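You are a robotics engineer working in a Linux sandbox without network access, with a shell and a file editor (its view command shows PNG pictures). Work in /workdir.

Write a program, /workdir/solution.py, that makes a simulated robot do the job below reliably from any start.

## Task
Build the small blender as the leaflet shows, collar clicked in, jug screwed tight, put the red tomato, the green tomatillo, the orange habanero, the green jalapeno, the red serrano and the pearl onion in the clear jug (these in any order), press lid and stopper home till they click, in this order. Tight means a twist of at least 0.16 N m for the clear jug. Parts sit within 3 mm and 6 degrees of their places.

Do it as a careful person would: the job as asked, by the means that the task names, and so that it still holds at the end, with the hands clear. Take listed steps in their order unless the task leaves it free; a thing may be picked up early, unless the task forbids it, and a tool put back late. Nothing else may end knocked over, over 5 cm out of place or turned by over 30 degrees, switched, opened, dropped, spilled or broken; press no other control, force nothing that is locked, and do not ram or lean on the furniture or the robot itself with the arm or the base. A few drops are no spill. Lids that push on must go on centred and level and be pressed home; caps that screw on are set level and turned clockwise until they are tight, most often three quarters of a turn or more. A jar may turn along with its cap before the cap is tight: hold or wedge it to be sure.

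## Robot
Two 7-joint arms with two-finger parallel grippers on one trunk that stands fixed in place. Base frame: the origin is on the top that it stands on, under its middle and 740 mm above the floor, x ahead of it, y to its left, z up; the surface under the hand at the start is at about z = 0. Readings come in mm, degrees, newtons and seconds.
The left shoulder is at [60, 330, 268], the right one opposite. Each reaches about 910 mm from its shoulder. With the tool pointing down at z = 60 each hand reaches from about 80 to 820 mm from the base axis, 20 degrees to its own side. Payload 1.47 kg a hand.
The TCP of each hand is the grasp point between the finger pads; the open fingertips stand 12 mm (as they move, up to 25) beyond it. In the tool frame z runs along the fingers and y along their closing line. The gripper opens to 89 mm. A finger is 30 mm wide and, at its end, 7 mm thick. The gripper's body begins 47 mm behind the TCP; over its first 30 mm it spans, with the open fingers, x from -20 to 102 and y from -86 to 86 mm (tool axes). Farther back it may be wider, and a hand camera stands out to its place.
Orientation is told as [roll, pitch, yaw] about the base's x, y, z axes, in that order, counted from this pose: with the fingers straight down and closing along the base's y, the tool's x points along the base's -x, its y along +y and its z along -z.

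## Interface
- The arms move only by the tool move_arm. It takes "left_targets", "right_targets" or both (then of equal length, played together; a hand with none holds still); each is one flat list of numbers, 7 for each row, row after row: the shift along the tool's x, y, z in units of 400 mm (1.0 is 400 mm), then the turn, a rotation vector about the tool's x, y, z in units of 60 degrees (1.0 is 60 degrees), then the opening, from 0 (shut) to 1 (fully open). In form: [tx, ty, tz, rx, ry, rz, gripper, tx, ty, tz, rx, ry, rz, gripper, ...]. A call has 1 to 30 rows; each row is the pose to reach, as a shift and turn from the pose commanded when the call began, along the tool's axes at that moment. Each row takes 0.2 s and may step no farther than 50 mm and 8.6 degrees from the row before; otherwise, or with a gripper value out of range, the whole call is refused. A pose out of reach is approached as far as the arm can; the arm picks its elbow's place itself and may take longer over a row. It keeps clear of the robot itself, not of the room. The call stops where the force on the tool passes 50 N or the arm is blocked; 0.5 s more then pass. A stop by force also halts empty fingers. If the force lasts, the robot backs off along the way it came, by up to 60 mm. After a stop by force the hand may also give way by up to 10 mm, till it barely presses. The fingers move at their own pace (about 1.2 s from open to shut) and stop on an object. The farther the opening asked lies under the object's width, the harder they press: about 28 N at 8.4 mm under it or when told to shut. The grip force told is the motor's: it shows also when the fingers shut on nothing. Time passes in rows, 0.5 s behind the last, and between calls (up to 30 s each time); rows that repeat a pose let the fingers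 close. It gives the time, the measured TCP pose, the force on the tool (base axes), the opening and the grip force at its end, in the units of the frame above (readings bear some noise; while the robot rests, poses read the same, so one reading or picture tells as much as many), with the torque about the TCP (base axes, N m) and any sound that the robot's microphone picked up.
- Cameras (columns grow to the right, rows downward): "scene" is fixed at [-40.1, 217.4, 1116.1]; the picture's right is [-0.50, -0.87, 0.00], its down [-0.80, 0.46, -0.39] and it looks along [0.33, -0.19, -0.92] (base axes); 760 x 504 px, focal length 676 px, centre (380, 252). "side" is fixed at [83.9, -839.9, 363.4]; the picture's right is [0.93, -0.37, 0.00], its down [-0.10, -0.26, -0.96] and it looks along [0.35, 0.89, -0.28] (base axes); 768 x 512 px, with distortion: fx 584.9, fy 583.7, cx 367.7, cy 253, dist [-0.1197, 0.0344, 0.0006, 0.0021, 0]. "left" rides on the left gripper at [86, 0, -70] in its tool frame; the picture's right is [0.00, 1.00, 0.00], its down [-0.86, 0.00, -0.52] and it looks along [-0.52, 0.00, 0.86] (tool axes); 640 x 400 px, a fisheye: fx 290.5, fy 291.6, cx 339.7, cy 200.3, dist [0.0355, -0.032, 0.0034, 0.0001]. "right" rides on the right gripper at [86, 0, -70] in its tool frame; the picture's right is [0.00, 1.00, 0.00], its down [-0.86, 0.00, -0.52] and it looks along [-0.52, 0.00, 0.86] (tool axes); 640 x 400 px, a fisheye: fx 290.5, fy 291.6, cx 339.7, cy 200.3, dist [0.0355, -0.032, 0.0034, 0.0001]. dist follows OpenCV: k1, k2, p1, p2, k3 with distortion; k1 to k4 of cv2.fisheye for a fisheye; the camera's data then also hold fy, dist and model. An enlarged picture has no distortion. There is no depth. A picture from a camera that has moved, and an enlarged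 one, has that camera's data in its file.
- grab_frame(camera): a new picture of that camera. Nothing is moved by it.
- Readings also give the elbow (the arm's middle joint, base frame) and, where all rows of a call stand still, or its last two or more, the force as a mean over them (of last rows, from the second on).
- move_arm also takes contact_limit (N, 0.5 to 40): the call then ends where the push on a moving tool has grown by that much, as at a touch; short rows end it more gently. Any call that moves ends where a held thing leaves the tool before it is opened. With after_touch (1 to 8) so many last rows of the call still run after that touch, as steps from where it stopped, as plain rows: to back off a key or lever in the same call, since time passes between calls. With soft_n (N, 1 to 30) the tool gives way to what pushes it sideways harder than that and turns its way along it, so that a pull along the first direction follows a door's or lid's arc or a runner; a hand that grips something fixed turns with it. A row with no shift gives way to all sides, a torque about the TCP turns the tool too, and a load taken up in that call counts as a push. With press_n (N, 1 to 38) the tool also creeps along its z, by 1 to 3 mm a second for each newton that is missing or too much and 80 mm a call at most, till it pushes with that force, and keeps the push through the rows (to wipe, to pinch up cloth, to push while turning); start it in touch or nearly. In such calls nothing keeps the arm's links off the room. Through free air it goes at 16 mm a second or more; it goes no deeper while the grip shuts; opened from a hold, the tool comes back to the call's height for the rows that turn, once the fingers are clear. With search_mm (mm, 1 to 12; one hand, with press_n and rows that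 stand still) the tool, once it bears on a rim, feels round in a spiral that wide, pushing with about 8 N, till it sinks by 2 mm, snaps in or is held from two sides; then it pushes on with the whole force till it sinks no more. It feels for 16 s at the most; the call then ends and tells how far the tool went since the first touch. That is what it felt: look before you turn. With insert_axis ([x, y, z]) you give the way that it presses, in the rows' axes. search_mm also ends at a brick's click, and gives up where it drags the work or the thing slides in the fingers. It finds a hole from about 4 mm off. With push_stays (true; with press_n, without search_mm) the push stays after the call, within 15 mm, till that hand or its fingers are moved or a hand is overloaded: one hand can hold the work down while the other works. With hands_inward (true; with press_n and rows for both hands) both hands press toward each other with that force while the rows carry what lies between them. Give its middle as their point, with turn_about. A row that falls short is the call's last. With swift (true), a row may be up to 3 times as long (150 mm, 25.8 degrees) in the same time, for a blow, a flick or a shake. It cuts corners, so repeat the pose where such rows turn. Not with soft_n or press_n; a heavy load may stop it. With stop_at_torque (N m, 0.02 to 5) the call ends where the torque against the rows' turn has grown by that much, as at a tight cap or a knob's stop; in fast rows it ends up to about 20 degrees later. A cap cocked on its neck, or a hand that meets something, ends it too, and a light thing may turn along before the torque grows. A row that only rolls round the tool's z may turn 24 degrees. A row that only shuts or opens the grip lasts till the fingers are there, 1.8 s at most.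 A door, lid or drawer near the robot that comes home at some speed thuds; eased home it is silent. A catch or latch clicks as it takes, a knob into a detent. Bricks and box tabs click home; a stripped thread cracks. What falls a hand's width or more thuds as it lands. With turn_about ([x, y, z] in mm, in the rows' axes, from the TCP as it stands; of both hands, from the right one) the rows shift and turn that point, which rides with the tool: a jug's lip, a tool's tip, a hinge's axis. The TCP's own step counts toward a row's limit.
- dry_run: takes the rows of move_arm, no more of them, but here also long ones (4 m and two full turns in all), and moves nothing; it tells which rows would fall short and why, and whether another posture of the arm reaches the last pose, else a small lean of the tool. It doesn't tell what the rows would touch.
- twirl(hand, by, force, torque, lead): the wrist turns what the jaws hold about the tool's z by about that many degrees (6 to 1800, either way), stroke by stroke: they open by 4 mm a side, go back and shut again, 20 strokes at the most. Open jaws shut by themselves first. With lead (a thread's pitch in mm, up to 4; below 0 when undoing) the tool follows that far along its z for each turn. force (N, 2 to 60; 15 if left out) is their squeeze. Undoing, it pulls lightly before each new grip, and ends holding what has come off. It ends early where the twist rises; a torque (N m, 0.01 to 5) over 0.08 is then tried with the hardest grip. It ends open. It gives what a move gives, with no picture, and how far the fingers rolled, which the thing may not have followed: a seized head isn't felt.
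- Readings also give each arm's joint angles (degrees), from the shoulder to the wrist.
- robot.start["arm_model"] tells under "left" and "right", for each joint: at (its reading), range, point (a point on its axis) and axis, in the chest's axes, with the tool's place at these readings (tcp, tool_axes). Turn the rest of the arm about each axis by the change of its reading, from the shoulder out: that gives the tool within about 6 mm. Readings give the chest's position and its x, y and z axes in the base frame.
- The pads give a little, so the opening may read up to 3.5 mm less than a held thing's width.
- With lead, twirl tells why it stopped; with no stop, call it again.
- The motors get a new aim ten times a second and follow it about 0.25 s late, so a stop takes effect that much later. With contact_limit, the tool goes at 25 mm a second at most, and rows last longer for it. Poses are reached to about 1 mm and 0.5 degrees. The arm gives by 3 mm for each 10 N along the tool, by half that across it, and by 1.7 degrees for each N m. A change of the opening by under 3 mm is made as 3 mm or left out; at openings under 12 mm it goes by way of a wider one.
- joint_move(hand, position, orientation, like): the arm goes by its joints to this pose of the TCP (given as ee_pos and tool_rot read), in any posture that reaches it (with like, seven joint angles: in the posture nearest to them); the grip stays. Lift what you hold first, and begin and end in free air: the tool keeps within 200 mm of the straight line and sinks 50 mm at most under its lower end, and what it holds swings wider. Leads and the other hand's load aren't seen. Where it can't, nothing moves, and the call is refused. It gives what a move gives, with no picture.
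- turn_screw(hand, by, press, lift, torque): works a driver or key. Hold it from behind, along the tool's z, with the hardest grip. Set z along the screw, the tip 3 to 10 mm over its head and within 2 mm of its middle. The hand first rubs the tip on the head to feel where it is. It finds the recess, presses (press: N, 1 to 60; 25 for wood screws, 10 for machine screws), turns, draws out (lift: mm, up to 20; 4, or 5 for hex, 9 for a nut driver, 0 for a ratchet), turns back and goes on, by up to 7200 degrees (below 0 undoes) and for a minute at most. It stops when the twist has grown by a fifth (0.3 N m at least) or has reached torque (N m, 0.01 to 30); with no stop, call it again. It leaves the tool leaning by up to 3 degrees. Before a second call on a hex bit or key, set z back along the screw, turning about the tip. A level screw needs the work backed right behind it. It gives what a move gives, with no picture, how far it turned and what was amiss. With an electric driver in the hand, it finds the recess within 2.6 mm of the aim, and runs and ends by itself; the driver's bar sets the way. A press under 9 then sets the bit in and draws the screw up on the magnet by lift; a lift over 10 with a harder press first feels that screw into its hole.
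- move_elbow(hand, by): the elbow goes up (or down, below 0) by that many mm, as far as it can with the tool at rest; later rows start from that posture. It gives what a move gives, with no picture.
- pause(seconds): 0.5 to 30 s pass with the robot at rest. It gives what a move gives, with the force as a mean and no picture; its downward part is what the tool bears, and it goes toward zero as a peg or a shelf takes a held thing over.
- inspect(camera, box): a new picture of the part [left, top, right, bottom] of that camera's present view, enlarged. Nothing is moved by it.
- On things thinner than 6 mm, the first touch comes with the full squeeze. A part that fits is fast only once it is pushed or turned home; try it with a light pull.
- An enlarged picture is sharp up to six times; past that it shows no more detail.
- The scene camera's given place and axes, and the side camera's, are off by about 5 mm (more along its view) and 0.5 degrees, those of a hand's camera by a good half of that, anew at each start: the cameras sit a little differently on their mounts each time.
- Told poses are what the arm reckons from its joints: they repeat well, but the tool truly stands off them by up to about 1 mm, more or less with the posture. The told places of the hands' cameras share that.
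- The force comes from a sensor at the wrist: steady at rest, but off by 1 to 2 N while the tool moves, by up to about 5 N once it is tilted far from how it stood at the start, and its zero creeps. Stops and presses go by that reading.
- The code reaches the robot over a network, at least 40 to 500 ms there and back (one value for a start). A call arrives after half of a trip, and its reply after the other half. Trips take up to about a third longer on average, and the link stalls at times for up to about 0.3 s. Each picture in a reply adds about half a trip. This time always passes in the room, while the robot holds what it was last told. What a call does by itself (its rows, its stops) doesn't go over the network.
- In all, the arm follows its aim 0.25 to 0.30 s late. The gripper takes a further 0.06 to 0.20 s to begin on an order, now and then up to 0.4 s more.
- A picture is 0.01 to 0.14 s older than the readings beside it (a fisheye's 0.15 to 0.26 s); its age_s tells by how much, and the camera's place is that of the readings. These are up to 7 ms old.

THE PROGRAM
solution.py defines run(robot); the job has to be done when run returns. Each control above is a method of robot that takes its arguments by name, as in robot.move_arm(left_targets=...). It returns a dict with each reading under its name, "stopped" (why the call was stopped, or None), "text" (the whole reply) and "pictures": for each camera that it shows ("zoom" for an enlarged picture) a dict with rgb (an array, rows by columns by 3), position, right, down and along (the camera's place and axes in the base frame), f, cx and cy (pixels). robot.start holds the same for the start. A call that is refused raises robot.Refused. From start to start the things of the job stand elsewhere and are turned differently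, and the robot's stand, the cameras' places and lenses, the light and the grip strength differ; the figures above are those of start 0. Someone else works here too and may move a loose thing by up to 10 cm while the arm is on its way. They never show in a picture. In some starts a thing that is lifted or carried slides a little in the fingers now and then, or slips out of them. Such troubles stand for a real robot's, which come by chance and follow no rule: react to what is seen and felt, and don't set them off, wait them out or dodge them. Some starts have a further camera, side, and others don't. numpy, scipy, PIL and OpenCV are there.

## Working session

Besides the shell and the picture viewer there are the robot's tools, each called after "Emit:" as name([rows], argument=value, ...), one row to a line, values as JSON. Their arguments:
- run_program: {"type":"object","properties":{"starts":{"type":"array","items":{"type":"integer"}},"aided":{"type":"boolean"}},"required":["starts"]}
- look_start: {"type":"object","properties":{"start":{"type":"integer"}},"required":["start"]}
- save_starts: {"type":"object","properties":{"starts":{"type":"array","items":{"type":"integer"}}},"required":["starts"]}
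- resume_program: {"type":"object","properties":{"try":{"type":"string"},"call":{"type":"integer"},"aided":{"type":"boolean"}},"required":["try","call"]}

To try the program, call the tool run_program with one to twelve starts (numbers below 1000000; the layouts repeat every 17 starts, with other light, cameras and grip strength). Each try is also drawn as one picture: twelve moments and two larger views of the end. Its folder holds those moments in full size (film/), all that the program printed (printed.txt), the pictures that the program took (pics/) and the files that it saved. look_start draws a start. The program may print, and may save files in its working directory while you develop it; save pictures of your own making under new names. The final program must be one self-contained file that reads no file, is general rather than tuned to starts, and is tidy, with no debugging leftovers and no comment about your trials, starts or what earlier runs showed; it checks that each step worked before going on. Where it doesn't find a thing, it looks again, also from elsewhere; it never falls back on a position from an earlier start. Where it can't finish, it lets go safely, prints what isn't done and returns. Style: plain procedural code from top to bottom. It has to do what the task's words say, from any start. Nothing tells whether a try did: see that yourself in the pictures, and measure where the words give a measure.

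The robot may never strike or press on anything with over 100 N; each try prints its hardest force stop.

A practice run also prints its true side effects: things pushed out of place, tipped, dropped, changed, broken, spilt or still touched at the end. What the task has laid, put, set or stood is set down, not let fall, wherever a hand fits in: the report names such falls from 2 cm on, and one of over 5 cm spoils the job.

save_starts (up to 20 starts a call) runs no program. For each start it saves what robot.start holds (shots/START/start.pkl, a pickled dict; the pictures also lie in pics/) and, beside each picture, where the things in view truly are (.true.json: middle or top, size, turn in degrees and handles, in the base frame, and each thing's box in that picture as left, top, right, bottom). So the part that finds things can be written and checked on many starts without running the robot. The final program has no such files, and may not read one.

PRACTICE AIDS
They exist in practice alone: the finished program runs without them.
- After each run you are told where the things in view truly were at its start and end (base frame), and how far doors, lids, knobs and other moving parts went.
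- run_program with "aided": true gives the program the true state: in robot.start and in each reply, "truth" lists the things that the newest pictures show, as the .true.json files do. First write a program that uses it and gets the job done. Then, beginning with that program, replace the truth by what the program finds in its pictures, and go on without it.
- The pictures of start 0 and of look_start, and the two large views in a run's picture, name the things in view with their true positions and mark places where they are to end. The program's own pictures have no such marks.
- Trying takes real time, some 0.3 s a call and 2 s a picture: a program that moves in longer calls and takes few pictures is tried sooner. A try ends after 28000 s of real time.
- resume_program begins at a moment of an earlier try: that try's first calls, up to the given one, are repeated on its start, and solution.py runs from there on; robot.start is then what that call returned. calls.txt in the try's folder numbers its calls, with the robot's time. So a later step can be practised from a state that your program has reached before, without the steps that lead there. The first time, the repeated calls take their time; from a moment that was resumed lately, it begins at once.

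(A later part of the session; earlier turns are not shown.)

```bash
cd /workdir && cat src/h_run.py && cat src/e_sight.py
```

```text
# ---------------------------------------------------------------- the job

def get_bearings():
    """Finds the things, and sets both cameras right."""
    for hand in HANDS:
        rise(hand)
    survey()
    state["stand"] = things.get("motor")
    locate("motor")
    for attempt in range(9):
        waiting = sorted(filter(state["handicap"].get, HANDS), key=lambda hand: distance_out(hand, things["motor"]))
        if len(waiting) < 2:
            slide_back(HANDS)
        if not waiting:
            break
        hand = waiting[-1] if attempt % 3 == 2 else waiting[0]
        if calibrate(hand):
            state["handicap"][hand] = 0
        else:
            locate("motor")
    if len(waiting) == 2:
        raise Trouble("the motor unit couldn't be measured")
    locate("jug")


def fit_collar():
    press_home("collar", put_in("collar"), 97, 6)


def fit_rotor():
    withdraw(put_in("rotor"))


def fit_gasket():
    hand = put_in("gasket")
    nudge(hand, 40 * Z, pace=8)
    withdraw(hand)
    state["tried"].clear()
    for _ in range(7):
        pose = sight_gasket(hand)
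        if slant(pose) < 6 and pose[2, 3] < 102.5:
            return
        hand = tamp_gasket(pose)
    raise Trouble("the gasket wouldn't lie flat")


def fit_jug():
    withdraw(put_in("jug"))
    screw_tight()


def add_vegetable(name):
    withdraw(put_in(name))


def fit_lid():
    press_home("lid", put_in("lid"), 260, 62)


def fit_stopper():
    press_home("stopper", put_in("stopper"), 290, 6)


def run(robot):
    begin(robot)
    steps = [("looking the table over", get_bearings), ("clicking the collar in", fit_collar),
             ("setting the rotor in", fit_rotor), ("laying the gasket in", fit_gasket), ("screwing the jug on", fit_jug),
             *((f"putting the {name} in", lambda name=name: add_vegetable(name)) for name in VEGETABLES),
             ("pressing the lid home", fit_lid), ("pressing the stopper home", fit_stopper)]
    try:
        while steps:
            state["tried"].clear()
            steps[0][1]()
            steps.pop(0)
        print("The blender is built, filled and closed.")
    except (Trouble, robot.Refused) as trouble:
        print(f"Stopped because {trouble}. Not done: {', '.join(what for what, _ in steps)}.")
    for hand in HANDS:
        if state["held"][hand]:
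            put_back(hand)
        park(hand)


# ---------------------------------------------------------------- measuring things where they lie

def tipped(angle, count):
    """No tilt, and a tilt by that angle in each of count directions."""
    return [np.eye(4)] + [turn(carry(turn(Z, way), X), angle) for way in np.arange(count) * 360 / count]


def resting_poses(name, place):
    """The poses in which a part may rest at a spotted place."""
    x, y = place[:2, 3]
    if name == "jug":
        return [shift(x, y, 54) @ turn(Z, bearing(place[:3, 0]) + yaw) @ turn(Y, lean) @ turn(Z, roll) @ shift(0, 0, -75)
                for yaw in range(-15, 16, 3) for lean in (85, 90) for roll in (-60, 60)]
    feet, tilts = {"motor": ((0, -6, 6), tipped(0, 0)), "rotor": ((7,), tipped(30, 12)),
                   "gasket": ((16, 8, 0), tipped(20, 8))}.get(name, ((8, 0), tipped(7, 6)))
    return [shift(x, y, foot + 12) @ tilt @ shift(0, 0, -12) for tilt in tilts for foot in feet]


def measure(name, poses, view, reach=15, rise=4):
    """A part's pose from its edges, starting from the first and the likeliest of the poses, and its support."""
    lean = {"motor": 0.3, "blender": 0.3, "collar": 4, "rotor": 4, "gasket": 3, "jug": 3}.get(name, 1.5)
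    spread = [3, 3, rise, lean, lean, 6 if name == "jug" else 0.01]
    coarse = 1.6 if name == "jug" else 1
    starts = [search_edges(name, pose, view, reach * coarse, max(1.5, reach / 30) * coarse) for pose in poses]
    starts = starts[:1] + sorted(starts[1:], key=lambda start: -start[0])[:7]
    fits = [fit_edges(name, pose, [view], spread, 2.5 * coarse) for _, pose in starts]
    return max(fits, key=lambda fit: fit[1] - 0.008 * min(slant(fit[0]), 10))


def find_tabs(view, belief):
    """Turns the collar's pose to where its tabs show, by their edges and by having the colour of its rim.

    The belief tells how well earlier pictures bore out each degree of half a turn.
    """
    def colours(points):
        return sample(softened(view, 1.3), project(view, carry(pose, points)))

    pose = things["collar"] @ turn(Z, -bearing(things["collar"][:3, 0]))
    rim = np.median(colours(np.insert(oval(27), 2, 20, axis=1)[None]), axis=(0, 1))
    tabs = [(x, y, 7) for x in (-35, -32, 32, 35) for y in (-2, 2)]
    differences = colours([carry(turn(Z, yaw), tabs) for yaw in range(180)]) - rim
    alike = np.exp(-3 * np.linalg.norm(differences - 0.8 * differences.mean(-1, keepdims=True), axis=-1)).mean(1)
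    edges = np.prod([find_slots(edge, pose, view) for edge in ("tab left", "tab right", "tab end")], axis=0)
    state["tabs"] = belief * (np.cbrt(edges) * alike + 0.02)
    things["collar"] = pose @ turn(Z, state["tabs"].argmax())


def middle_of(name):
    return carry(things[name], Z * {"motor": 92, "jug": 75}.get(name, 12))


def breadth(name):
    return 100 if name == "jug" else max(x + radius for x, radius, _, _ in BULK[name])


def borne_out(name, support):
    return support > {"motor": 0.6, "jug": 0.38}.get(name, 0.5)


def promise(name, score, place):
    """A spotted place's score, less where the blender or the leaflet stands or where the thing was missed before."""
    misses = sum(thing == name and np.linalg.norm(point[:2] - place[:2, 3]) < 25 for thing, point in state["missed"])
    on_blender = name != "motor" and "motor" in things and np.linalg.norm(place[:2, 3] - things["motor"][:2, 3]) < 65
    x, y, _ = relative(things["leaflet"], place)[:3, 3] if name != "leaflet" and "leaflet" in things else -X
    return score - 0.1 * misses - (on_blender or (x > 0 and abs(y) < 250))


def sight(name, hand, point, reach):
    """Looks for a loose thing within reach of a point, from where the hand is; true if it was found."""
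    view = close_view(hand, point, reach + breadth(name) + 15)
    found = [(promise(name, score, place) - np.linalg.norm(place[:2, 3] - point[:2]) / 1000, place)
             for score, place in spot(name, [view], point, reach)]
    for score, place in sorted(found, key=lambda item: -item[0])[:3]:
        if score < (0.5 if name in VEGETABLES and reach > 20 else 0.35):
            break
        if name in VEGETABLES:
            things[name] = placed(place, [*place[:2, 3], 8])
            return True
        pose, support = measure(name, resting_poses(name, place), view)
        if borne_out(name, support):
            things[name] = pose
            if name == "collar":
                find_tabs(view, 1)
            return True
    return False


def sight_closely(name, hand):
    """Measures a thing from just above it; false if it isn't where it was."""
    if name in VEGETABLES:
        return sight(name, hand, middle_of(name), 15)
    view = close_view(hand, middle_of(name), breadth(name) + 22)
    others = [] if name == "jug" else resting_poses(name, shift(middle_of(name)))
    pose, support = measure(name, [things[name], *others], view, 7)
    if not borne_out(name, support):
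        return False
    things[name] = pose
    if name == "collar":
        find_tabs(view, state["tabs"])
    return True


def look_at(point, hands, distance, aside=0, lean=15):
    """Takes one of the hands to where its camera looks steeply down on a point; gives that hand."""
    options = [option(hand, [viewpoint(point, bearing(point - shoulder(hand)) + off, pitch, distance)], FULL_OPENING,
                      ((off - aside) / 40) ** 2 + ((pitch - lean) / 10) ** 2 + np.linalg.norm(point - shoulder(hand)) / 200)
               for hand in hands for off in range(-90, 91, 15) for pitch in (-5, 5, 15, 25)]
    way = start_on(options)
    return way and way["hand"]


def survey(aside=0):
    """Looks over the whole table and notes, for each loose thing, the places where it may lie."""
    views = []
    for hand, side in zip(HANDS, (1, -1)):
        for x, y in (390, 430), (210, 470), (270, 90):
            if look_at(np.array([x, side * y + aside, 0.0]), [hand], 540, aside):
                views.append(wide_view(hand))
    for name in (name for name in LOOKS if name not in state["built"][1:]):
        found = [(promise(name, *item), item[1]) for item in spot(name, views, np.array([360, -60]), np.array([290, 760]))]
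        found = sorted((item for item in found if item[0] > 0), key=lambda item: -item[0])
        state["leads"][name] = [place[:3, 3] for score, place in found if score > 0.3]
        if found and name not in things:
            things[name] = resting_poses(name, found[0][1])[0] if name in MODELS else found[0][1]


def locate(name):
    """Finds a loose thing: where it was last seen, where else it may be, and then by searching the table afresh."""
    for aside in 0, 50, -50:
        if aside:
            survey(aside)
        points = [middle_of(name)] if name in things and not aside else []
        points += [lead for lead in state["leads"][name][:4] if all(np.linalg.norm(lead - point) > 60 for point in points)]
        for point in points:
            hand = look_at(point, HANDS, 420, aside)
            if hand and sight(name, hand, point, 110):
                return
    raise Trouble(f"the {name} wasn't found")


def calibrate(hand):
    """Finds how a camera truly sits on its hand, by viewing the motor from three sides; true if it worked."""
    centre = middle_of("motor")
    outward = bearing(centre - shoulder(hand))
    options = []
    for lean in 0, 10, 20, -10:
        tilt = shift(centre) @ turn(carry(turn(Z, outward), Y), -lean) @ shift(-centre)
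        for spread in 100, 80, 60:
            for off in -30, 0, 30:
                path = [tilt @ viewpoint(centre, outward + off + side * spread, 0, 155) for side in (-1, 0, 1)]
                options.append(option(hand, [above(hand, path[0]), *path], FULL_OPENING, abs(lean) / 8 + (100 - spread) / 8))
    way = start_on(options)
    views, poses, mount = [], [], state["mount"][hand]
    for pose in way["path"][1:] if way else []:
        move(hand, pose)
        views.append(close_view(hand, centre, 80))
        pose, support = measure("motor", resting_poses("motor", shift(centre)), views[-1])
        if not borne_out("motor", support):
            return False
        poses.append(pose)
    if not way or solve_mount(views, poses) > 0.8:
        state["mount"][hand] = mount
        return False
    poses = [measure("motor", [shift(*centre[:2], 0)], view)[0] for view in views]
    slots = sum(find_slots("slots", pose, view) for pose, view in zip(poses, views))
    things["motor"] = shift(*np.mean(poses, axis=0)[:2, 3], 0) @ turn(Z, slots.argmax())
    return True


def axis_point(height):
    return np.array([*things["motor"][:2, 3], height])


def move_blender(by):
    things.update({part: shift(by[:2], 0) @ things[part] for part in state["built"] if part in things})


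def sight_blender(hand, reach):
    """Measures the blender within reach of where it stood, and moves its parts there; gives the picture, if it shows."""
    MODELS["blender"] = blender_model()
    top, tall = MODELS["blender"]["rings"][0][1], "jug" in state["built"]
    view = close_view(hand, axis_point(top - 30 * tall), 70 + 25 * tall + reach)
    starts = [things["motor"], search_edges("blender", things["motor"], view, reach, 2.5)[1]]
    pose, support = measure("blender", starts, view, 4.5, 0.7)
    if support < 0.45:
        return None
    by = carry(pose, Z * top) - axis_point(top)
    if reach < 20 or np.linalg.norm(by[:2]) > 4:
        move_blender(by)
    return dict(view, top=carry(pose, Z * top))


def find_blender(hands):
    """Looks for the blender with one of the hands, which are empty, and measures it from close by; gives that hand."""
    height = 200 if "jug" in state["built"] else 100
    for aside in 0, 50, -50:
        hand = look_at(axis_point(height), hands, 360, aside)
        if hand and sight_blender(hand, 120):
            if "collar" not in state["built"]:
                found = calibrate(hand)
            else:
                found = look_at(axis_point(height), [hand], height + 70, aside) and sight_blender(hand, 8)
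            if found:
                return hand
    raise Trouble("the blender wasn't found again")


def sight_load(hand):
    """Measures how a part lies in the fingers."""
    name, held = state["held"][hand]
    view = close_view(hand, carry(tool(hand) @ held, 12 * Z), breadth(name) + 20)
    starts = [view["tool"] @ held, *(search_edges(name, shift(0, 0, -sunk) @ view["tool"] @ held, view, 15, 1.5)[1]
                                     for sunk in (0, 4, 8))]
    pose, support = measure(name, starts, view, 3, 2)
    if support > 0.35:
        state["held"][hand] = name, relative(view["tool"], pose)


def side_views(helper):
    """Two pictures of what hangs over the collar, from different sides, each set right by the collar's place in it."""
    views, headings = [], []
    for _ in range(4):
        options = [option(helper, [viewpoint(axis_point(150), heading, pitch, distance)], FULL_OPENING,
                          distance / 100 + sum(20 * np.cos(np.radians(heading - seen)) ** 4 for seen in headings),
                          heading=heading)
                   for heading in range(0, 360, 15) for pitch in (-25, -35, 85) for distance in (260, 330)]
        way = start_on(options)
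        blender = way and sight_blender(helper, 20)
        if blender:
            view = close_view(helper, axis_point(185), 105)
            views.append(dict(view, tool=shift(112 * Z - blender["top"]) @ view["tool"]))
            headings.append(way["heading"])
        elif way:
            state["tried"].append(way)
        if len(views) == 2:
            break
    park(helper)
    return [dict(view, tool=shift(axis_point(0)) @ view["tool"]) for view in views]


def locate_foot(pose, views):
    """The jug's pose with its foot where the sight lines to it cross, and how far they pass each other."""
    for reach, step in (9, 0.5), (3, 0.2):
        feet = np.array([search_edges("jug's foot", pose, view, reach, step)[1][:3, 3] for view in views])
        lines = unit(feet - [eye(view)[:3, 3] for view in views])
        across = np.eye(3) - lines[:, None] * lines[..., None]
        pose = placed(pose, np.linalg.solve(across.sum(0), np.einsum("nij,nj->i", across, feet)))
    return pose, np.linalg.norm(np.einsum("nij,nj->ni", across, feet - pose[:3, 3]), axis=1).sum()


def sight_hanging_jug(hand):
    """The other hand measures how the held jug hangs over the collar; true if it could."""
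    guess = tool(hand) @ state["held"][hand][1]
    things["jug"], state["busy"] = guess, hand
    try:
        views = side_views(other(hand))
    finally:
        del things["jug"]
        state["busy"] = None
    if len(views) < 2:
        return False
    starts = [guess @ shift(0, 0, 149) @ tilt @ shift(0, 0, -149) for tilt in tipped(2.5, 6) + tipped(6, 12)]
    pose, support = max((fit_edges("jug", start, views, [3, 3, 3, 3, 3, 6], 4) for start in starts), key=lambda fit: fit[1])
    pose, gap = locate_foot(pose, views)
    if support < 0.25 or gap > 1.5:
        return False
    state["held"][hand] = "jug", relative(tool(hand), pose)
    return True
```

```bash
cd /workdir && cat src/b_view.py src/c_edges.py src/d_spot.py
```

```text
# ---------------------------------------------------------------- pictures

def as_view(picture, hand):
    """A picture with its camera's pose in the frame of the tool that carries it."""
    camera = shift(picture["position"])
    camera[:3, :3] = np.transpose([picture["right"], picture["down"], picture["along"]])
    return dict(picture, hand=hand, tool=tool(hand), camera=relative(tool(hand), camera),
                width=float(read(hand, "grip_width")), load=state["held"][hand])


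def eye(view):
    return view["tool"] @ state["mount"][view["hand"]] @ view["camera"]


def project(view, points):
    x, y, z = np.moveaxis(carry(np.linalg.inv(eye(view)), points), -1, 0)
    if view.get("model") == "fisheye":
        off = np.hypot(x, y) + 1e-9
        angle = np.minimum(np.arctan2(off, z), 1.4)
        scale = angle * np.polyval([*view["dist"][::-1], 1], angle ** 2) / off
    else:
        scale = 1 / np.maximum(z, 1)
    return np.stack([view["cx"] + view["f"] * x * scale, view["cy"] + view.get("fy", view["f"]) * y * scale], -1)


def wide_view(hand):
    wait(hand, 2)
    return as_view(call("grab_frame", camera=hand)["pictures"][hand], hand)


def close_view(hand, point, radius):
    """An enlarged picture of what lies within a radius of a point."""
    wait(hand, 2)
    lens = dict(state["lens"][hand], tool=tool(hand))
    corners = project(lens, point + radius * np.array([(1, 0), (-1, 0), (0, 1), (0, -1)]) @ eye(lens)[:3, :2].T)
    size = np.array(lens["rgb"].shape[1::-1])
    first = np.clip(corners.min(0), 0, size - 40)
    box = np.hstack([first, np.clip(corners.max(0), first + 40, size)])
    return as_view(call("inspect", camera=hand, box=box.round().astype(int).tolist())["pictures"]["zoom"], hand)


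def viewpoint(point, heading, pitch, distance):
    """The tool pose from which the hand's camera looks straight at a point."""
    pose = downward(heading, pitch)
    return placed(pose, point - carry(pose, np.array([86, 0, -70]) + distance * np.array([-0.517, 0, 0.856])))


# ---------------------------------------------------------------- measuring parts by their edges

# solid: rings of material that hide what lies behind them (inner and outer radius, foot, top).
# rings: circular edges (radius, height, weight). walls: cones whose outline shows (radius and
# height at both ends, weight). lines: straight edges (both ends, weight).
MODELS = {
    "motor": dict(
        solid=[(12, 56, 80, 92), (30, 37, 92, 103)],
        rings=[(56, 92, 1), (56, 80, 1), (12, 92, 1), (12, 80, 1)]),
    "slots": dict(
        lines=[((s * 29.6, y * 7.4, 103), (s * 35.4, y * 8.8, 103), 1) for s in (1, -1) for y in (1, -1)]
        + [((x, -4.5, 103), (x, 4.5, 103), -0.7) for x in (-37, -30, 30, 37)]),
    "collar": dict(
        solid=[(9.9, 29, 0, 4), (25, 29, 0, 20)],
        rings=[(29, 20, 1), (29, 0, 0.5), (25, 20, 1), (9.9, 4, 1), (9.9, 0, 0.5)],
        walls=[(29, 8, 29, 20, 1)]),
    "tab left": dict(solid=[(0, 29, 0, 20)], lines=[((s * 30.5, s * 4.5, 7), (s * 37.5, s * 4.5, 7), 1) for s in (1, -1)]),
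    "tab right": dict(solid=[(0, 29, 0, 20)], lines=[((s * 30.5, s * -4.5, 7), (s * 37.5, s * -4.5, 7), 1) for s in (1, -1)]),
    "tab end": dict(solid=[(0, 29, 0, 20)], lines=[((s * 38, -4, 7), (s * 38, 4, 7), 1) for s in (1, -1)]),
    "rotor": dict(
        solid=[(0, 24, 11, 13), (0, 6.5, 13, 37)],
        rings=[(24.1, 13, 1), (24.1, 11, 0.3)],
        walls=[(6.5, 22, 6.5, 35, 1)]),
    "gasket": dict(
        solid=[(18.7, 24, 0, 4)],
        rings=[(24, 4, 1), (24, 0, 1), (18.7, 4, 1), (18.7, 0, 1)]),
    "lid": dict(
        solid=[(15, 57, 10, 13), (15, 23, 13, 28)],
        rings=[(57, 13, 1), (23, 28, 1), (15, 28, 1)]),
    "stopper": dict(
        solid=[(0, 18.6, 9.4, 22.3)],
        rings=[(18.6, 22.3, 1), (18.9, 9.4, 1)],
        walls=[(19, 11, 19, 21, 1)]),
    "jug's foot": dict(
        solid=[(21.7, 24.1, 0, 11)],
        rings=[(24.1, 0, 1), (21.7, 0, 0.7)],
        walls=[(24.1, 1, 24.1, 11, 2), (24.6, 14, 38.6, 29, 1)]),
    "jug": dict(
        rings=[(53.3, 149.3, 1), (24.1, 0, 1)],
        walls=[(42.8, 33, 53.2, 147, 1), (24.6, 14, 38.6, 29, 1), (24.1, 1, 24.1, 11, 1)],
        tubes=[((60, 0, 56), (78, 0, 59), 7.2, 1), ((87, 0, 75), (89, 0, 118), 7.2, 1),
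               ((64, 0, 134), (78, 0, 134), 7.2, 1)]),
}


def blender_model():
    """The edges of the blender as far as it is built, in the motor's frame."""
    plate = [(56, 92, 1), (56, 80, 1)]
    if "collar" not in state["built"]:
        return MODELS["motor"]
    if "jug" not in state["built"]:
        return dict(solid=MODELS["motor"]["solid"] + [(25, 29, 92, 112)], rings=[(29, 112, 1), (25, 112, 1)] + plate)
    solid = [(0, 56, 80, 92), (0, 32, 92, 128), (0, 42, 128, 170), (0, 46, 170, 210), (0, 49, 210, 245)]
    rim = things["jug"][2, 3] + 150
    top = [(53.3, rim, 1), (50.6, rim, 1)]
    if "lid" in state["built"]:
        solid, top = solid + [(0, 57, 256, 259), (15, 23, 259, 274)], [(57, 259, 1), (23, 274, 1), (15, 274, 1)]
    return dict(solid=solid, rings=top + plate, walls=[(42.8, rim - 117, 53.2, rim - 3, 1)])


def model_edges(name, viewer):
    """Points along a part's edges as seen from a place in its frame: points, tangents, weights."""
    model = MODELS[name]
    chains, lines = [], list(model.get("lines", []))
    for radius, height, weight in model.get("rings", []):
        angles = np.linspace(0, 2 * np.pi, int(24 + 2 * radius), endpoint=False)
        cos, sin = np.cos(angles), np.sin(angles)
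        chains.append(np.stack(np.broadcast_arrays(radius * cos, radius * sin, height, -sin, cos, 0, weight), 1))
    for r0, z0, r1, z1, weight in model.get("walls", []):
        share = (r0 + (r1 - r0) * (viewer[2] - z0) / (z1 - z0)) / np.hypot(*viewer[:2])
        for side in (1, -1) if abs(share) < 0.9 else ():
            spin = turn(Z, bearing(viewer) + side * np.degrees(np.arccos(share)))
            lines.append((*carry(spin, [(r0, 0, z0), (r1, 0, z1)]), weight))
    for start, end, radius, weight in model.get("tubes", []):
        aside = radius * unit(np.cross(np.subtract(end, start), viewer - start))
        lines += [(start + side * aside, end + side * aside, weight) for side in (1, -1)]
    for start, end, weight in lines:
        along = np.subtract(end, start)
        points = np.linspace(start, end, int(4 + np.linalg.norm(along) / 3))
        chains.append(np.hstack([points, np.tile([*unit(along), weight], (len(points), 1))]))
    table = np.vstack(chains)
    return table[:, :3], table[:, 3:6], table[:, 6]


def visible_edges(name, pose, view):
    """The part's edges, with weight zero where the part itself, the fingers or their load hide them."""
    viewer = relative(pose, eye(view))[:3, 3]
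    points, tangents, weights = model_edges(name, viewer)
    rays = points[:, None] + unit(viewer - points)[:, None] * np.geomspace(0.5, 110, 28)[:, None]
    radius, height = np.hypot(rays[..., 0], rays[..., 1]), rays[..., 2]
    hidden = np.zeros(radius.shape, bool)
    for inner, outer, foot, top in MODELS[name].get("solid", []):
        hidden |= (radius > inner + 0.02) & (radius < outer - 0.02) & (height > foot + 0.02) & (height < top - 0.02)
    x, y, z = np.moveaxis(carry(relative(view["tool"], pose), rays), -1, 0)
    out, back = abs(y) - view["width"] / 2, tip_reach(view["width"]) - z
    hidden |= (abs(x) < 16.5) & (back > -1) & (out > -0.5) & (out < 9 + 0.25 * back)
    hidden = hidden.any(1)
    if view.get("load") and view["load"][0] not in (name, "jug", "gasket"):
        frame = relative(view["tool"] @ view["load"][1], pose)
        ends, start = carry(frame, points), carry(frame, viewer)
        for _, radius, *levels in BULK[view["load"][0]]:
            for level in levels:
                share = (level - start[2]) / (ends[:, 2:] - start[2])
                hidden |= (share[:, 0] < 1) & (np.linalg.norm((start + share * (ends - start))[:, :2], axis=1) < radius + 1)
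    return points, tangents, weights * ~hidden


def sample(image, pixels):
    pixels = pixels.astype(np.float32)
    return cv2.remap(image, pixels[..., 0], pixels[..., 1], cv2.INTER_LINEAR, borderMode=cv2.BORDER_REPLICATE)


def softened(view, blur):
    if blur not in view:
        view[blur] = cv2.GaussianBlur(np.log(view["rgb"].astype(np.float32) + 14), (0, 0), blur)
    return view[blur]


def in_picture(view, pose, points, tangents):
    """Pixels of edge points, the directions across the edges, and pixels per mm there."""
    pixels = project(view, carry(pose, points))
    along = project(view, carry(pose, points + 0.1 * tangents)) - pixels
    scale = view["f"] / np.linalg.norm(carry(pose, points) - eye(view)[:3, 3], axis=1)
    inside = ((pixels > 4) & (pixels < np.array(view["rgb"].shape[1::-1]) - 5)).all(1)
    return pixels, unit(along[:, ::-1] * [1, -1] + 1e-9), scale, inside


def contrast(view, pixels, across, blur):
    """How plain an edge is at each pixel, from 0 to 1; the first axis runs along the edges."""
    image = softened(view, blur)
    step = sample(image, pixels + across * blur) - sample(image, pixels - across * blur)
    return np.linalg.norm(ndimage.uniform_filter1d(step, 3, axis=0), axis=-1)


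def match_edges(name, pose, view, reach):
    """Finds the picture's edge next to each edge point of the part, up to reach mm away."""
    points, tangents, weights = visible_edges(name, pose, view)
    pixels, across, scale, inside = in_picture(view, pose, points, tangents)
    span = max(3, int(reach * np.median(scale)))
    offsets = np.arange(-span - 1, span + 2)
    strength = contrast(view, pixels[:, None] + across[:, None] * offsets[:, None], across[:, None], 1.3)
    before, here, after = strength[:, :-2], strength[:, 1:-1], strength[:, 2:]
    appeal = (here >= before) * (here >= after) * here / (here + 0.15) * np.exp(-(offsets[1:-1] / span) ** 2)
    best = np.arange(len(points)), appeal.argmax(1)
    bend = np.maximum(2 * here[best] - before[best] - after[best], 1e-6)
    offset = offsets[1:-1][best[1]] + np.clip((after[best] - before[best]) / (2 * bend), -0.5, 0.5)
    plain = (appeal[best] > 0) * here[best] ** 2 / (here[best] ** 2 + 0.08 ** 2)
    goal, near = pixels + across * offset[:, None], np.maximum(0.35, 1.2 / scale)
    return points, goal, across / scale[:, None], weights * inside, plain, near


def small_move(values):
    return shift(values[:3]) @ turn(values[3:])


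def fit_edges(name, pose, views, spread, reach=2.5):
    """Refines a part's pose, which may be off by spread along and about the part's axes.

    Gives the pose and the share of the part's edges that the pictures bear out.
    """
    middle = shift(0, 0, MODELS[name]["rings"][0][1])
    values, firmness = np.zeros(6), np.array(spread, float) ** -2

    def moved(values):
        return pose @ middle @ small_move(values) @ np.linalg.inv(middle)

    def misses(values):
        return np.hstack([((project(view, carry(moved(values), points)) - goal) * across).sum(1)
                          for view, (points, goal, across, *_) in zip(views, matches)])

    for width in np.geomspace(reach, reach / 4, 7):
        matches = [match_edges(name, moved(values), view, width) for view in views]
        weights, plain, near = np.hstack([match[3:] for match in matches])
        miss = misses(values)
        slopes = np.transpose([misses(values + 0.01 * step) - miss for step in np.eye(6)]) / 0.01
        change = np.zeros(6)
        for tolerance in np.geomspace(width, width / 3, 5):
            trust = 2 * weights * plain / (1 + ((miss + slopes @ change) / tolerance) ** 2) ** 2
            change = -np.linalg.solve(slopes.T * trust @ slopes + np.diag(firmness),
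                                      slopes.T * trust @ miss + values * firmness)
        values = values + change
    return moved(values), np.sum(weights * plain * (abs(misses(values)) < near)) / (weights.sum() + 5)


def search_edges(name, pose, view, reach, step):
    """The level shift of a pose, by up to reach, at which the part's edges fit best: score and pose."""
    grid = np.arange(-reach, reach + step / 2, step)
    shifts = np.stack(np.broadcast_arrays(grid[:, None], grid, 0), -1).reshape(-1, 3)
    points, tangents, weights = visible_edges(name, pose, view)
    pixels, across, scale, inside = in_picture(view, pose, points, tangents)
    pixels = project(view, carry(pose, points)[:, None] + shifts)
    strength = contrast(view, pixels, across[:, None], max(1, round(0.5 * step * np.median(scale))))
    scores = (weights * inside) @ (strength / (strength + 0.2)) / (abs(weights) @ inside + 5)
    return scores.max(), shift(shifts[scores.argmax()]) @ pose


def find_slots(name, pose, view):
    """How well the collar's tabs or the motor's slots show at each degree of half a turn."""
    return np.array([search_edges(name, pose @ turn(Z, yaw), view, 0, 0.8)[0] for yaw in range(180)])


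def solve_mount(views, poses):
    """Sets the camera's seat so that the motor, as measured in each view, stands in one place.

    Gives how far the measurements then lie apart.
    """
    hand, seat = views[0]["hand"], shift(views[0]["camera"][:3, 3])
    seen = [carry(relative(eye(view), pose), 92 * Z) for view, pose in zip(views, poses)]

    def misses(values):
        state["mount"][hand] = seat @ small_move(values) @ np.linalg.inv(seat)
        places = np.array([carry(eye(view), point) for view, point in zip(views, seen)])
        return (places - [*places[:, :2].mean(0), 92]) * [1, 1, 0.4]

    values = optimize.least_squares(
        lambda values: np.hstack([misses(values).ravel() / 0.3, values / [3, 3, 4, 0.2, 0.2, 0.2]]), np.zeros(6)).x
    return abs(misses(values)).max()


# ---------------------------------------------------------------- spotting things by colour and outline

def oval(length, width=None, count=20):
    """An outline, counter-clockwise; with a negative length it runs the other way, as round a hole."""
    angles = np.linspace(0, 2 * np.pi, count, endpoint=False)
    return np.stack([length * np.cos(angles), abs(width or length) * np.sin(angles)], 1)


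def polygon(corners, count):
    corners = np.array([*corners, corners[0]], float)
    marks = np.hstack([0, np.cumsum(np.linalg.norm(np.diff(corners, axis=0), axis=1))])
    return np.transpose([np.interp(np.linspace(0, marks[-1], count, endpoint=False), marks, c) for c in corners.T])


# Middle and half width of the hue, and the saturation that makes it plain.
HUES = {"red": (5, 16, 0.35), "orange": (31, 12, 0.22), "lime": (70, 18, 0.3), "green": (104, 19, 0.25),
        "teal": (163, 25, 0.15)}

# Colour, heights of the outline, its slack, how deep the colour reaches in from it,
# the turns to try, and the outlines seen from above.
LOOKS = {
    "leaflet": ("grey", (0,), 12, 24, (-6, -3, 0, 3, 6), [polygon([(40, 215), (0, 215), (0, -215), (40, -215)], 60)[:32]]),
    "motor": ("grey", (90,), 7, 14, [0], [oval(56, count=30), oval(-12, count=8)]),
    "collar": ("dark", (10, 26), 4.5, 11, [0], [oval(29, count=24), oval(-10, count=8)]),
    "rotor": ("grey", (21,), 5, 20, [0], [oval(23)]),
    "gasket": ("red", (17,), 2.7, 2.7, [0], [oval(24), oval(-18.7)]),
    "jug": ("grey", (52,), 8, 22, range(0, 360, 10),
            [polygon([(-75, -25), (-62, -25), (-42, -44), (75, -54), (75, 54), (-42, 44), (-62, 25), (-75, 25)], 44)]),
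    "lid": ("teal", (20,), 7, 14, [0], [oval(57, count=30), oval(-14, count=6)]),
    "stopper": ("dark", (14, 30), 4.5, 15, [0], [oval(19)]),
    "tomato": ("red", (26,), 6, 10, [0], [oval(21)]),
    "tomatillo": ("lime", (24,), 6, 10, [0], [oval(18.5)]),
    "onion": ("white", (24,), 5, 10, [0], [oval(17)]),
    "habanero": ("orange", (23,), 5, 8, [0], [oval(14.5)]),
    "jalapeno": ("green", (18,), 4.5, 8, range(0, 180, 10), [oval(23, 10)]),
    "serrano": ("red", (16,), 4.5, 7, range(0, 180, 10), [oval(23, 8)]),
}


def ramp(value, start, end):
    return np.clip((value - start) / (end - start), 0, 1)


def shades(rgb, colour):
    """For each pixel, a level that is higher on a thing of this colour than beside it, and how well the colour fits."""
    high, low = rgb.max(-1), rgb.min(-1)
    saturation = (high - low) / (high + 12)
    if colour in HUES:
        hue, spread, plain = HUES[colour]
        fits = ramp(abs(wrap(cv2.cvtColor(rgb, cv2.COLOR_RGB2HSV)[..., 0] - hue)), spread + 3, spread - 3)
        return fits * saturation / plain, fits
    level = {"dark": -np.log(high + 8) / 0.3, "white": np.log(low + 8) / 0.25, "grey": -saturation / 0.2}[colour]
    return level, ramp(saturation, 0.55, 0.38)


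def unblocked(view):
    """A mask of the picture without its border and without the hand that took it."""
    if "unblocked" not in view:
        mask = np.zeros(view["rgb"].shape[:2], np.float32)
        mask[2:-2, 2:-2] = 1
        balls = np.vstack([hand_balls(view["width"])[:-4], [(18, y, -62, 14) for y in range(-50, 51, 10)]])
        centres = carry(view["tool"], balls[:, :3])
        edges = project(view, centres[:, None] + (balls[:, 3:, None] + 4) * oval(1) @ eye(view)[:3, :2].T)
        for edge in np.clip(edges, -9000, 9000).astype(np.int32):
            cv2.fillPoly(mask, [edge], 0)
        view["unblocked"] = mask
    return view["unblocked"]


def flattened(view, colour, ground, heights, cell):
    """A view laid onto level planes: their shades, which cells it shows, and how steeply it looks at them."""
    rays = np.dstack([ground, np.full(ground.shape[:2], heights[-1])]) - eye(view)[:3, 3]
    distance = np.linalg.norm(rays, axis=-1)
    rgb = cv2.GaussianBlur(view["rgb"].astype(np.float32), (0, 0), max(0.5, 0.3 * cell * view["f"] / distance.min()))
    layers = []
    for height in heights:
        pixels = project(view, np.dstack([ground, np.full(distance.shape, height)]))
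        layers.append(shades(sample(rgb, pixels), colour))
    shown = sample(unblocked(view), pixels) * (rays @ eye(view)[:3, 2] > 0.55 * distance)
    return np.array(layers), shown, abs(rays[..., 2]) / distance


def spot(name, views, middle, reach):
    """Where a thing may lie within reach of a point: scores from 0 to 1 and level poses, best first."""
    colour, heights, slack, depth, turns, outlines = LOOKS[name]
    points = np.vstack(outlines)
    outward = np.vstack([unit(np.gradient(line, axis=0)[:, ::-1] * [1, -1]) for line in outlines])
    probes = points[:, None] + outward[:, None] * np.array([-slack, -depth, slack, 2.3 * slack])[:, None]
    cell = slack / 1.5
    rim = int(np.linalg.norm(probes, axis=-1).max() / cell) + 2
    nx, ny = (np.ones(2) * reach / cell).astype(int)
    ground = middle[:2] + cell * np.moveaxis(np.mgrid[-nx - rim:nx + rim + 1, -ny - rim:ny + rim + 1], 0, -1)

    def window(layer, offset):
        x, y = rim + np.round(offset / cell).astype(int)
        return layer[..., x:x + 2 * nx + 1, y:y + 2 * ny + 1]

    total, weights = np.zeros((2, len(turns), 2 * nx + 1, 2 * ny + 1), np.float32)
    for view in views:
        layers, shown, steepness = flattened(view, colour, ground, heights, cell)
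        for i, angle in enumerate(turns):
            votes, cover = 0, 0
            for probe in probes @ turn(Z, angle)[:2, :2].T:
                inner, core, outer, far = (window(layers[:, 0], offset) for offset in probe)
                step = np.clip(np.minimum(inner, core) - np.maximum(outer, far), 0, 1)
                seen = window(shown, probe[0]) * window(shown, probe[2]) / len(probes)
                votes, cover = votes + seen * (step * window(layers[:, 1], probe[0])).max(0), cover + seen
            weight = (cover * window(steepness, np.zeros(2))) ** 6
            total[i] += weight * ndimage.maximum_filter(votes, 1 + 2 * int(7 / cell) * (len(views) > 1))
            weights[i] += weight
    scores = total / np.maximum(weights, 0.1)
    best = ndimage.gaussian_filter(scores.max(0), 0.7 if len(views) == 1 else 5 / cell)
    peaks = np.argwhere((best == ndimage.maximum_filter(best, int(30 / cell))) & (best > 0.2))
    found = [(scores[:, x, y].max(), shift(ground[x + rim, y + rim], heights[0]) @ turn(Z, turns[scores[:, x, y].argmax()]))
             for x, y in peaks]
    return sorted(found, key=lambda item: -item[0])[:10]
```

```bash
cd /workdir && cat mk.sh dev/log.py dev/dbg.py dev/res.py dev/ed.py dev/ds.py dev/sh.sh; ls dev runs | head -150
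```

```text
#!/bin/bash
# mk.sh [dev script]: builds solution.py from src/, with the dev helpers if a script is named
cd /workdir
if [ -z "$1" ]; then cat src/*.py > solution.py; else cat src/*.py dev/dbg.py $(for f in "$@"; do echo dev/$f.py; done) > solution.py; fi
python3 -m py_compile solution.py
# logging wrappers (dev only)
import functools,traceback
def T(): return state['reading']['time_s']
def _mid(n,P): return carry(P,[0,0,{'jug':75,'motor':92}.get(n,12)])
def _err(n,P):
    n={'blender':'motor'}.get(n,n)
    if n not in TRUE or P is None: return ''
    t=RAW[n]
    if n=='jug': return f"ctr-err {carry(P,[23,0,74.7])-t['centre']} yaw {wrap(bearing(P[:,0])-t['yaw']):.0f} tilt {slant(P):.1f}/{t['tilt']}"
    return f"err {_mid(n,P)-_mid(n,TRUE[n])} tilt {slant(P):.1f}/{t['tilt']}"+(f" yaw {wrap(bearing(P[:,0])-t['yaw'],180):.0f}" if n in('collar','motor','jalapeno','serrano') else '')
def _tr(n):
    t=RAW.get(n); return f"TRUE {n} {t['centre']} yaw {t['yaw']} tilt {t['tilt']} z {t['foot_top_z']}" if t and 'centre' in t else ''
def logged(name,before=None,after=None):
    f=globals()[name]
    @functools.wraps(f)
    def g(*a,**k):
        TAG.append(name+' '+' '.join(x for x in a if isinstance(x,str)))
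        if before: before(*a,**k)
        try: r=f(*a,**k)
        finally: tag=TAG.pop()
        if after:
            try: s=after(r,*a,**k)
            except Exception as e: s=f'logerr {e!r}'
            if s is not None: log(f"{T():6.0f} {'  '*(len(TAG)-1)}{tag}: {s}")
        return r
    globals()[name]=g
NV=[0]
def _keep(r,*a,**k):
    NV[0]+=1; keep(r,TAG[-1],no=NV[0],things={k:v.copy() for k,v in things.items()},t=T())
logged('close_view',after=_keep); logged('wide_view',after=_keep)
logged('survey',after=lambda r,*a:' '.join(f"{n[:4]}:"+','.join('%d'%np.linalg.norm((p-_mid(n,TRUE[n]))[:2]) for p in L[:2]) for n,L in sorted(state['leads'].items()) if n in TRUE and n!='leaflet'))
logged('measure',after=lambda r,n,*a,**k:f"#{NV[0]} sup {r[1]:.2f} {_err(n,r[0])}")
logged('sight',after=lambda r,n,*a,**k:f"#{NV[0]} {r} {_err(n,things.get(n))}" if n in VEGETABLES or not r else None)
logged('sight_closely'); logged('sight_load'); logged('sight_blender')
logged('solve_mount',after=lambda r,*a:f"{r:.2f}")
logged('calibrate',after=lambda r,h:f"{r} {_err('motor',things['motor'])}")
logged('swing',after=lambda r,h,p,j:None if r else f'refused {p[:3,3]} {j}')
logged('reaches',after=lambda r,*a:None if r else 'falls short')
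logged('start_on',after=lambda r,o,*a:'NO WAY of %d'%len(o) if not r else (f"{r['hand']} total {r['total']:.1f} { {k:r[k] for k in r if k in ('yaw','pinch')} } z-axis {r['path'][-1][:3,2]} x-axis {r['path'][-1][:3,0]}" if len(r['path'])>1 else None))
logged('take',after=lambda r,n,h,g:f"{r} w={read(h,'grip_width')} f={read(h,'grasp_force')} {_tr(n)}")
logged('touch',after=lambda r,h,g,*a:f"{r} short {tool(h)[:3,3]-g[:3,3]} F {force(h)} "+(str((tool(h)@state['held'][h][1])[:3,3]-axis_point(0))+_tr(state['held'][h][0]) if state['held'][h] else ''))
logged('orbit',after=lambda r,h,by,**k:f"{r:.0f} tw {twist(h):.2f} F {force(h).round(1)} z {tool(h)[2,3]:.1f} rel {(RAW['jug']['yaw']-RAW['motor']['yaw'])%360:.0f} m {RAW['motor']['yaw']} {RAW['motor']['centre'][:2]} foot {RAW['jug']['foot_top_z'][0]} tilt {RAW['jug']['tilt']}")
for _n in('bring','lower','catch_thread'): logged(_n,after=lambda r,*a:str(r is not None and r is not False))
logged('back_off',before=lambda n,h:log('BACKOFF',T(),n,tool(h)[:3,3],read(h,'grip_width'),read(h,'grasp_force'),_tr(n))); logged('find_blender',after=lambda r,*a:str(r)); logged('sight_gasket',after=lambda r,*a:f'z {r[2,3]:.1f} tilt {slant(r):.1f} '+_tr('gasket')); logged('feel_in',before=lambda n,h,z:RAW.__setitem__('_t',(T(),tool(h)[:3,3])),after=lambda r,n,h,z:None if T()==RAW['_t'][0] else f'{r} took {T()-RAW["_t"][0]:.0f}s by {tool(h)[:3,3]-RAW["_t"][1]} '+_tr(n)); logged('tamp_gasket',after=lambda r,*a:_tr('gasket')); logged('stroke',before=lambda h:log('offset',round(twist(h),3)),after=lambda r,*a:f'{r}'); logged('pick_up'); logged('locate')
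logged('put_in',after=lambda r,n:_tr(n)); logged('press_home',after=lambda r,n,*a:_tr(n)); logged('screw_tight',after=lambda r:_tr('jug')+_tr('gasket'))
def _snap(n):
    def b(*a,**k):
        with open('states.pkl','ab') as f: pickle.dump((n+' '+' '.join(x for x in a if isinstance(x,str)),T(),{k:v for k,v in state.items() if k not in('robot','reading')},dict(things)),f)
    return b
for _n in('fit_collar','fit_rotor','fit_gasket','fit_jug','screw_tight','add_vegetable','fit_lid','fit_stopper'): logged(_n,before=_snap(_n),after=lambda r,*a:'done '+' | '.join(_tr(n) for n in state['built'][-1:]))
def _jugerr(h):
    P=tool(h)@state['held'][h][1]
    return f"{_err('jug',P)} foot {P[:3,3]-axis_point(0)} motor {_err('motor',things['motor'])} {_tr('jug')}"
logged('sight_hanging_jug',before=lambda h:log('   before',_jugerr(h)),after=lambda r,h:f'{r} '+_jugerr(h))
logged('travel',after=lambda r,h,p,j:None if r else 'NO TRAVEL')
logged('slide_back',before=lambda h:RAW.__setitem__('_t',(T(),)),after=lambda r,*a:None if T()==RAW['_t'][0] else 'SLID '+_tr('motor'))
logged('locate_foot',after=lambda r,p,v:f'gap {r[1]:.2f} moved {r[0][:3,3]-p[:3,3]}')
logged('squeeze_gently',after=lambda r,h,w,n:None if n>10 else f"TIGHTEN {w:.1f} -> {read(h,'grip_width')} f {read(h,'grasp_force')}")
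logged('settle',after=lambda r,h,g,*a:f"foot {(tool(h)@state['held'][h][1])[:3,3]-axis_point(0)}" if state['held'][h] else None)


# ======== dev only
import sys,pickle,time
sys.path.insert(0,'/workdir/dev')
from gt import true_poses, truth_file, TN
np.set_printoptions(precision=2,suppress=True,linewidth=200)
import builtins
def log(*a):
    with open('log.txt','a') as f: builtins.print(*a,file=f)
LOG=[]; TRUE={}; TAG=['']; RAW={}
_call=call
DRIFT={}; VERB=[0]
class _Proxy:
    def __init__(s,r): s.r=r; s.Refused=r.Refused; s.start=r.start
    def __getattr__(s,name):
        def f(**k):
            r=getattr(s.r,name)(**k)
            t=r.get('truth')
            if t:
                t=t['things'] if isinstance(t,dict) else t
                TRUE.update(true_poses(t)); RAW.update({TN.get(x['name'],x['name']):x for x in t}); now={TN.get(x['name']) for x in t}
            if 'left_ee_pos' not in r: return r
            state['reading']=r
            quiet=r['stopped'] and (('contact_limit' in k and 'force on th' in r['stopped']) or ('left the tool' in r['stopped'] and not any(state['held'].values())))
            if (r['stopped'] and not quiet) or 'out of reach' in r['text'] or r.get('heard'):
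                log(f"      [{name} t={r['time_s']} stop={str(r['stopped'])[:70]} reach={'out of reach' in r['text']} heard={r.get('heard')}]")
            for h in HANDS:
                if not state['held'][h]: continue
                n=state['held'][h][0]
                if not t or n not in now: continue
                rel=carry(np.linalg.inv(tool(h)),RAW[n]['centre']); key=(h,n,id(state['origin']))
                if key not in DRIFT: DRIFT[key]=REL0.get(h,rel)
                if np.linalg.norm(rel-DRIFT[key])>(3.5 if n=='jug' else 1.9) or VERB[0]:
                    log(f"{r['time_s']:6.0f}       DRIFT {n} {name} {TAG[-1]} z={tool(h)[2,3]:.0f} by {(rel-DRIFT[key]).round(1)} w={read(h,'grip_width')} f={read(h,'grasp_force')}"); DRIFT[key]=rel
            return r
        return f
REL0={}
_has_hold=has_hold
def has_hold(hand,name):
    if not state['held'][hand] and name in RAW: REL0[hand]=carry(np.linalg.inv(tool(hand)),RAW[name]['centre']); log(f"{state['reading']['time_s']:6.0f}       gripped {name} w={read(hand,'grip_width')} f={read(hand,'grasp_force')} rel {REL0[hand].round(1)}")
    return _has_hold(hand,name)
def call(name,**k):
    if not isinstance(state['robot'],_Proxy): state['robot']=_Proxy(state['robot'])
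    return _call(name,**k)
def keep(v,tag,**k):
    d=dict(v); d['rgb']=cv2.imencode('.png',np.ascontiguousarray(v['rgb']))[1]; d.update(tag=tag,true=dict(TRUE),raw=dict(RAW),mount=state['mount'][v['hand']].copy(),width=float(read(v['hand'],'grip_width')),**k)
    with open('views.pkl','ab') as f: pickle.dump(d,f)
    return v
def start_no():
    import os
    return int(os.getcwd().split('start')[-1])
# resume helper (dev only): dev/res_cfg.py gives RES_RUN, RES_STEP and optionally body()
def restore(robot,run_,step):
    with open(f'/workdir/runs/{run_}/states.pkl','rb') as f:
        while True:
            n,t,s,th=pickle.load(f)
            if n.strip()==step: break
    state.update(s); state.update(robot=robot,reading=robot.start); things.clear(); things.update(th)
    wait('left',1)
def rest(step):
    order=['fit_collar','fit_rotor','fit_gasket','fit_jug','screw_tight']+['add_vegetable '+v for v in VEGETABLES]+['fit_lid','fit_stopper']
    for s in order[order.index(step):]:
        if s=='screw_tight' and step!=s: continue
        f,*a=s.split(); state['tried'].clear(); globals()[f](*a)
    for h in HANDS: park(h)
def sub(path, old, new):
    s=open('/workdir/src/'+path).read()
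    assert s.count(old)==1, (path, s.count(old), old)
    open('/workdir/src/'+path,'w').write(s.replace(old,new))
def func(path, name, new):
    """replace top-level function by new text"""
    import re
    s=open('/workdir/src/'+path).read()
    a=s.index('\ndef '+name+'(')+1
    m=re.search(r'\n\n\n',s[a:]); b=a+m.start()+1 if m else len(s)
    new=new.strip('\n')
    open('/workdir/src/'+path,'w').write(s[:a]+(new+'\n'+s[b:] if new else s[b+2:]))
import sys,glob,pickle,cv2,numpy as np,re
sys.path.insert(0,'/workdir/dev')
_src=''.join(open(f).read() for f in sorted(glob.glob('/workdir/src/*.py')))
exec(compile(_src,'src','exec'))
from gt import *
np.set_printoptions(precision=2,suppress=True,linewidth=200)
class _R0: start=pickle.load(open('/workdir/shots/1/start.pkl','rb'))
begin(_R0)
def load(run,tag=None):
    out=[]
    with open(f'{run}/views.pkl','rb') as f:
        while True:
            try: v=pickle.load(f)
            except EOFError: break
            if tag and not re.match(tag,v['tag']): continue
            v['rgb']=cv2.imdecode(v['rgb'],1); v['run']=run; v['start']=int(run.split('start')[-1]); out.append(v)
    return out
def runs(a,b=None): return [r for r in sorted(glob.glob('/workdir/runs/*_start*')) if a<=int(r.split('/')[-1].split('_')[0])<=(b or a) and glob.glob(r+'/views.pkl')]
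def sheet(ims,out,cols=6,w=320,h=None,labels=None):
    h=h or w; T=[]
    for k,i in enumerate(ims):
        if i.ndim==2: i=np.dstack([i]*3)
        i=np.ascontiguousarray(np.clip(i,0,255).astype(np.uint8)); s=min(w/i.shape[1],h/i.shape[0]); i=cv2.resize(i,None,fx=s,fy=s,interpolation=cv2.INTER_AREA)
        c=np.zeros((h,w,3),np.uint8); c[:i.shape[0],:i.shape[1]]=i[:h,:w]
        if labels: cv2.putText(c,str(labels[k]),(3,13),0,0.45,(0,0,0),3); cv2.putText(c,str(labels[k]),(3,13),0,0.45,(255,255,0),1)
        T.append(c)
    while len(T)%cols: T.append(np.zeros_like(T[0]))
    cv2.imwrite('/workdir/my/'+out,np.vstack([np.hstack(T[i:i+cols]) for i in range(0,len(T),cols)])[...,::-1])
def draw(v,name,pose,gamma=0.65,img=None):
    im=np.ascontiguousarray((255*(v['rgb']/255.)**gamma).astype(np.uint8)) if img is None else img
    P,T,W=visible_edges(name,pose,v)
    for p,w in zip(project(v,carry(pose,P)),W):
        if w>0 and np.all(abs(p)<3000): cv2.circle(im,(int(p[0]*8),int(p[1]*8)),10,(255,0,255),-1,cv2.LINE_AA,3)
    return im
def reset():
    for h in HANDS: state['mount'][h]=np.eye(4)
def mvals(h,v):
    seat=shift(v['camera'][:3,3]); M=np.linalg.inv(seat)@state['mount'][h]@seat
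    return np.r_[M[:3,3],rotation_of(M)]
RUN={int(r.split('start')[-1]):r for r in runs(32,34)}
import os
MO=pickle.load(open('/workdir/my/mounts.pkl','rb')) if os.path.exists('/workdir/my/mounts.pkl') else {}
def use(v):
    state['mount'][v['hand']]=v['mount'] if not np.allclose(v['mount'],np.eye(4)) else MO.get((v['start'],v['hand']),np.eye(4)); return v
#!/bin/bash
# sh.sh run_dir [from] [to] : compact log
awk -v a=${2:-0} -v b=${3:-99999} '{t=($1+0>0)?$1+0:t} t>=a && t<=b' /workdir/runs/$1/log.txt | grep -v "reaches\|start_on : [lr]\|measure blender\|measure motor" | sed 's/TRUE //g; s/  */ /g; s/\.0\([], ]\)/\1/g' | cut -c1-${W:-140}
dev:
__pycache__
c1.py
callno.py
dbg.py
dims.py
dims2.py
ds.py
e1.py
e10.py
e11.py
e12.py
e13.py
e14.py
e15.py
e16.py
e17.py
e18.py
e19.py
e2.py
e20.py
e21.py
e22.py
e23.py
e24.py
e3.py
e4.py
e5.py
e6.py
e7.py
e8.py
e9.py
ed.py
gt.py
k1.py
k2.py
k3.py
k4.py
lib0.py
log.py
mont.py
r1.py
res.py
sh.sh
t1.py
t10.py
t11.py
t12.py
t13.py
t14.py
t15.py
t16.py
t17.py
t18.py
t19.py
t2.py
t20.py
t21.py
t22.py
t23.py
t24.py
t3.py
t30.py
t31.py
t32.py
t33.py
t34.py
t4.py
t5.py
t6.py
t7.py
t8.py
t9.py
x1.py
x2.py

runs:
002_start16
003_start1
004_start1
005_start1
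006_start1
007_start1
008_start1
009_start1
010_start1
011_start1
012_start1
013_start1
014_start1
015_start1
016_start1
017_start1
018_start1
019_start1
020_start1
021_start1
022_start1
023_start1
024_start1
025_start1
026_start1
027_start1
028_start1
029_start1
030_start1
031_start1
032_start0
033_start3
033_start5
033_start6
033_start9
034_start1
034_start10
034_start11
034_start12
034_start13
034_start14
034_start15
034_start16
034_start2
034_start4
034_start7
034_start8
035_start1
035_start4
036_start1
036_start4
036_start6
036_start9
037_start4
038_start4
039_start0
039_start1
039_start10
039_start11
039_start12
039_start14
039_start2
039_start3
039_start5
039_start6
039_start7
039_start8
040_start0
041_start0
042_start6
043_start0
043_start1
043_start13
```

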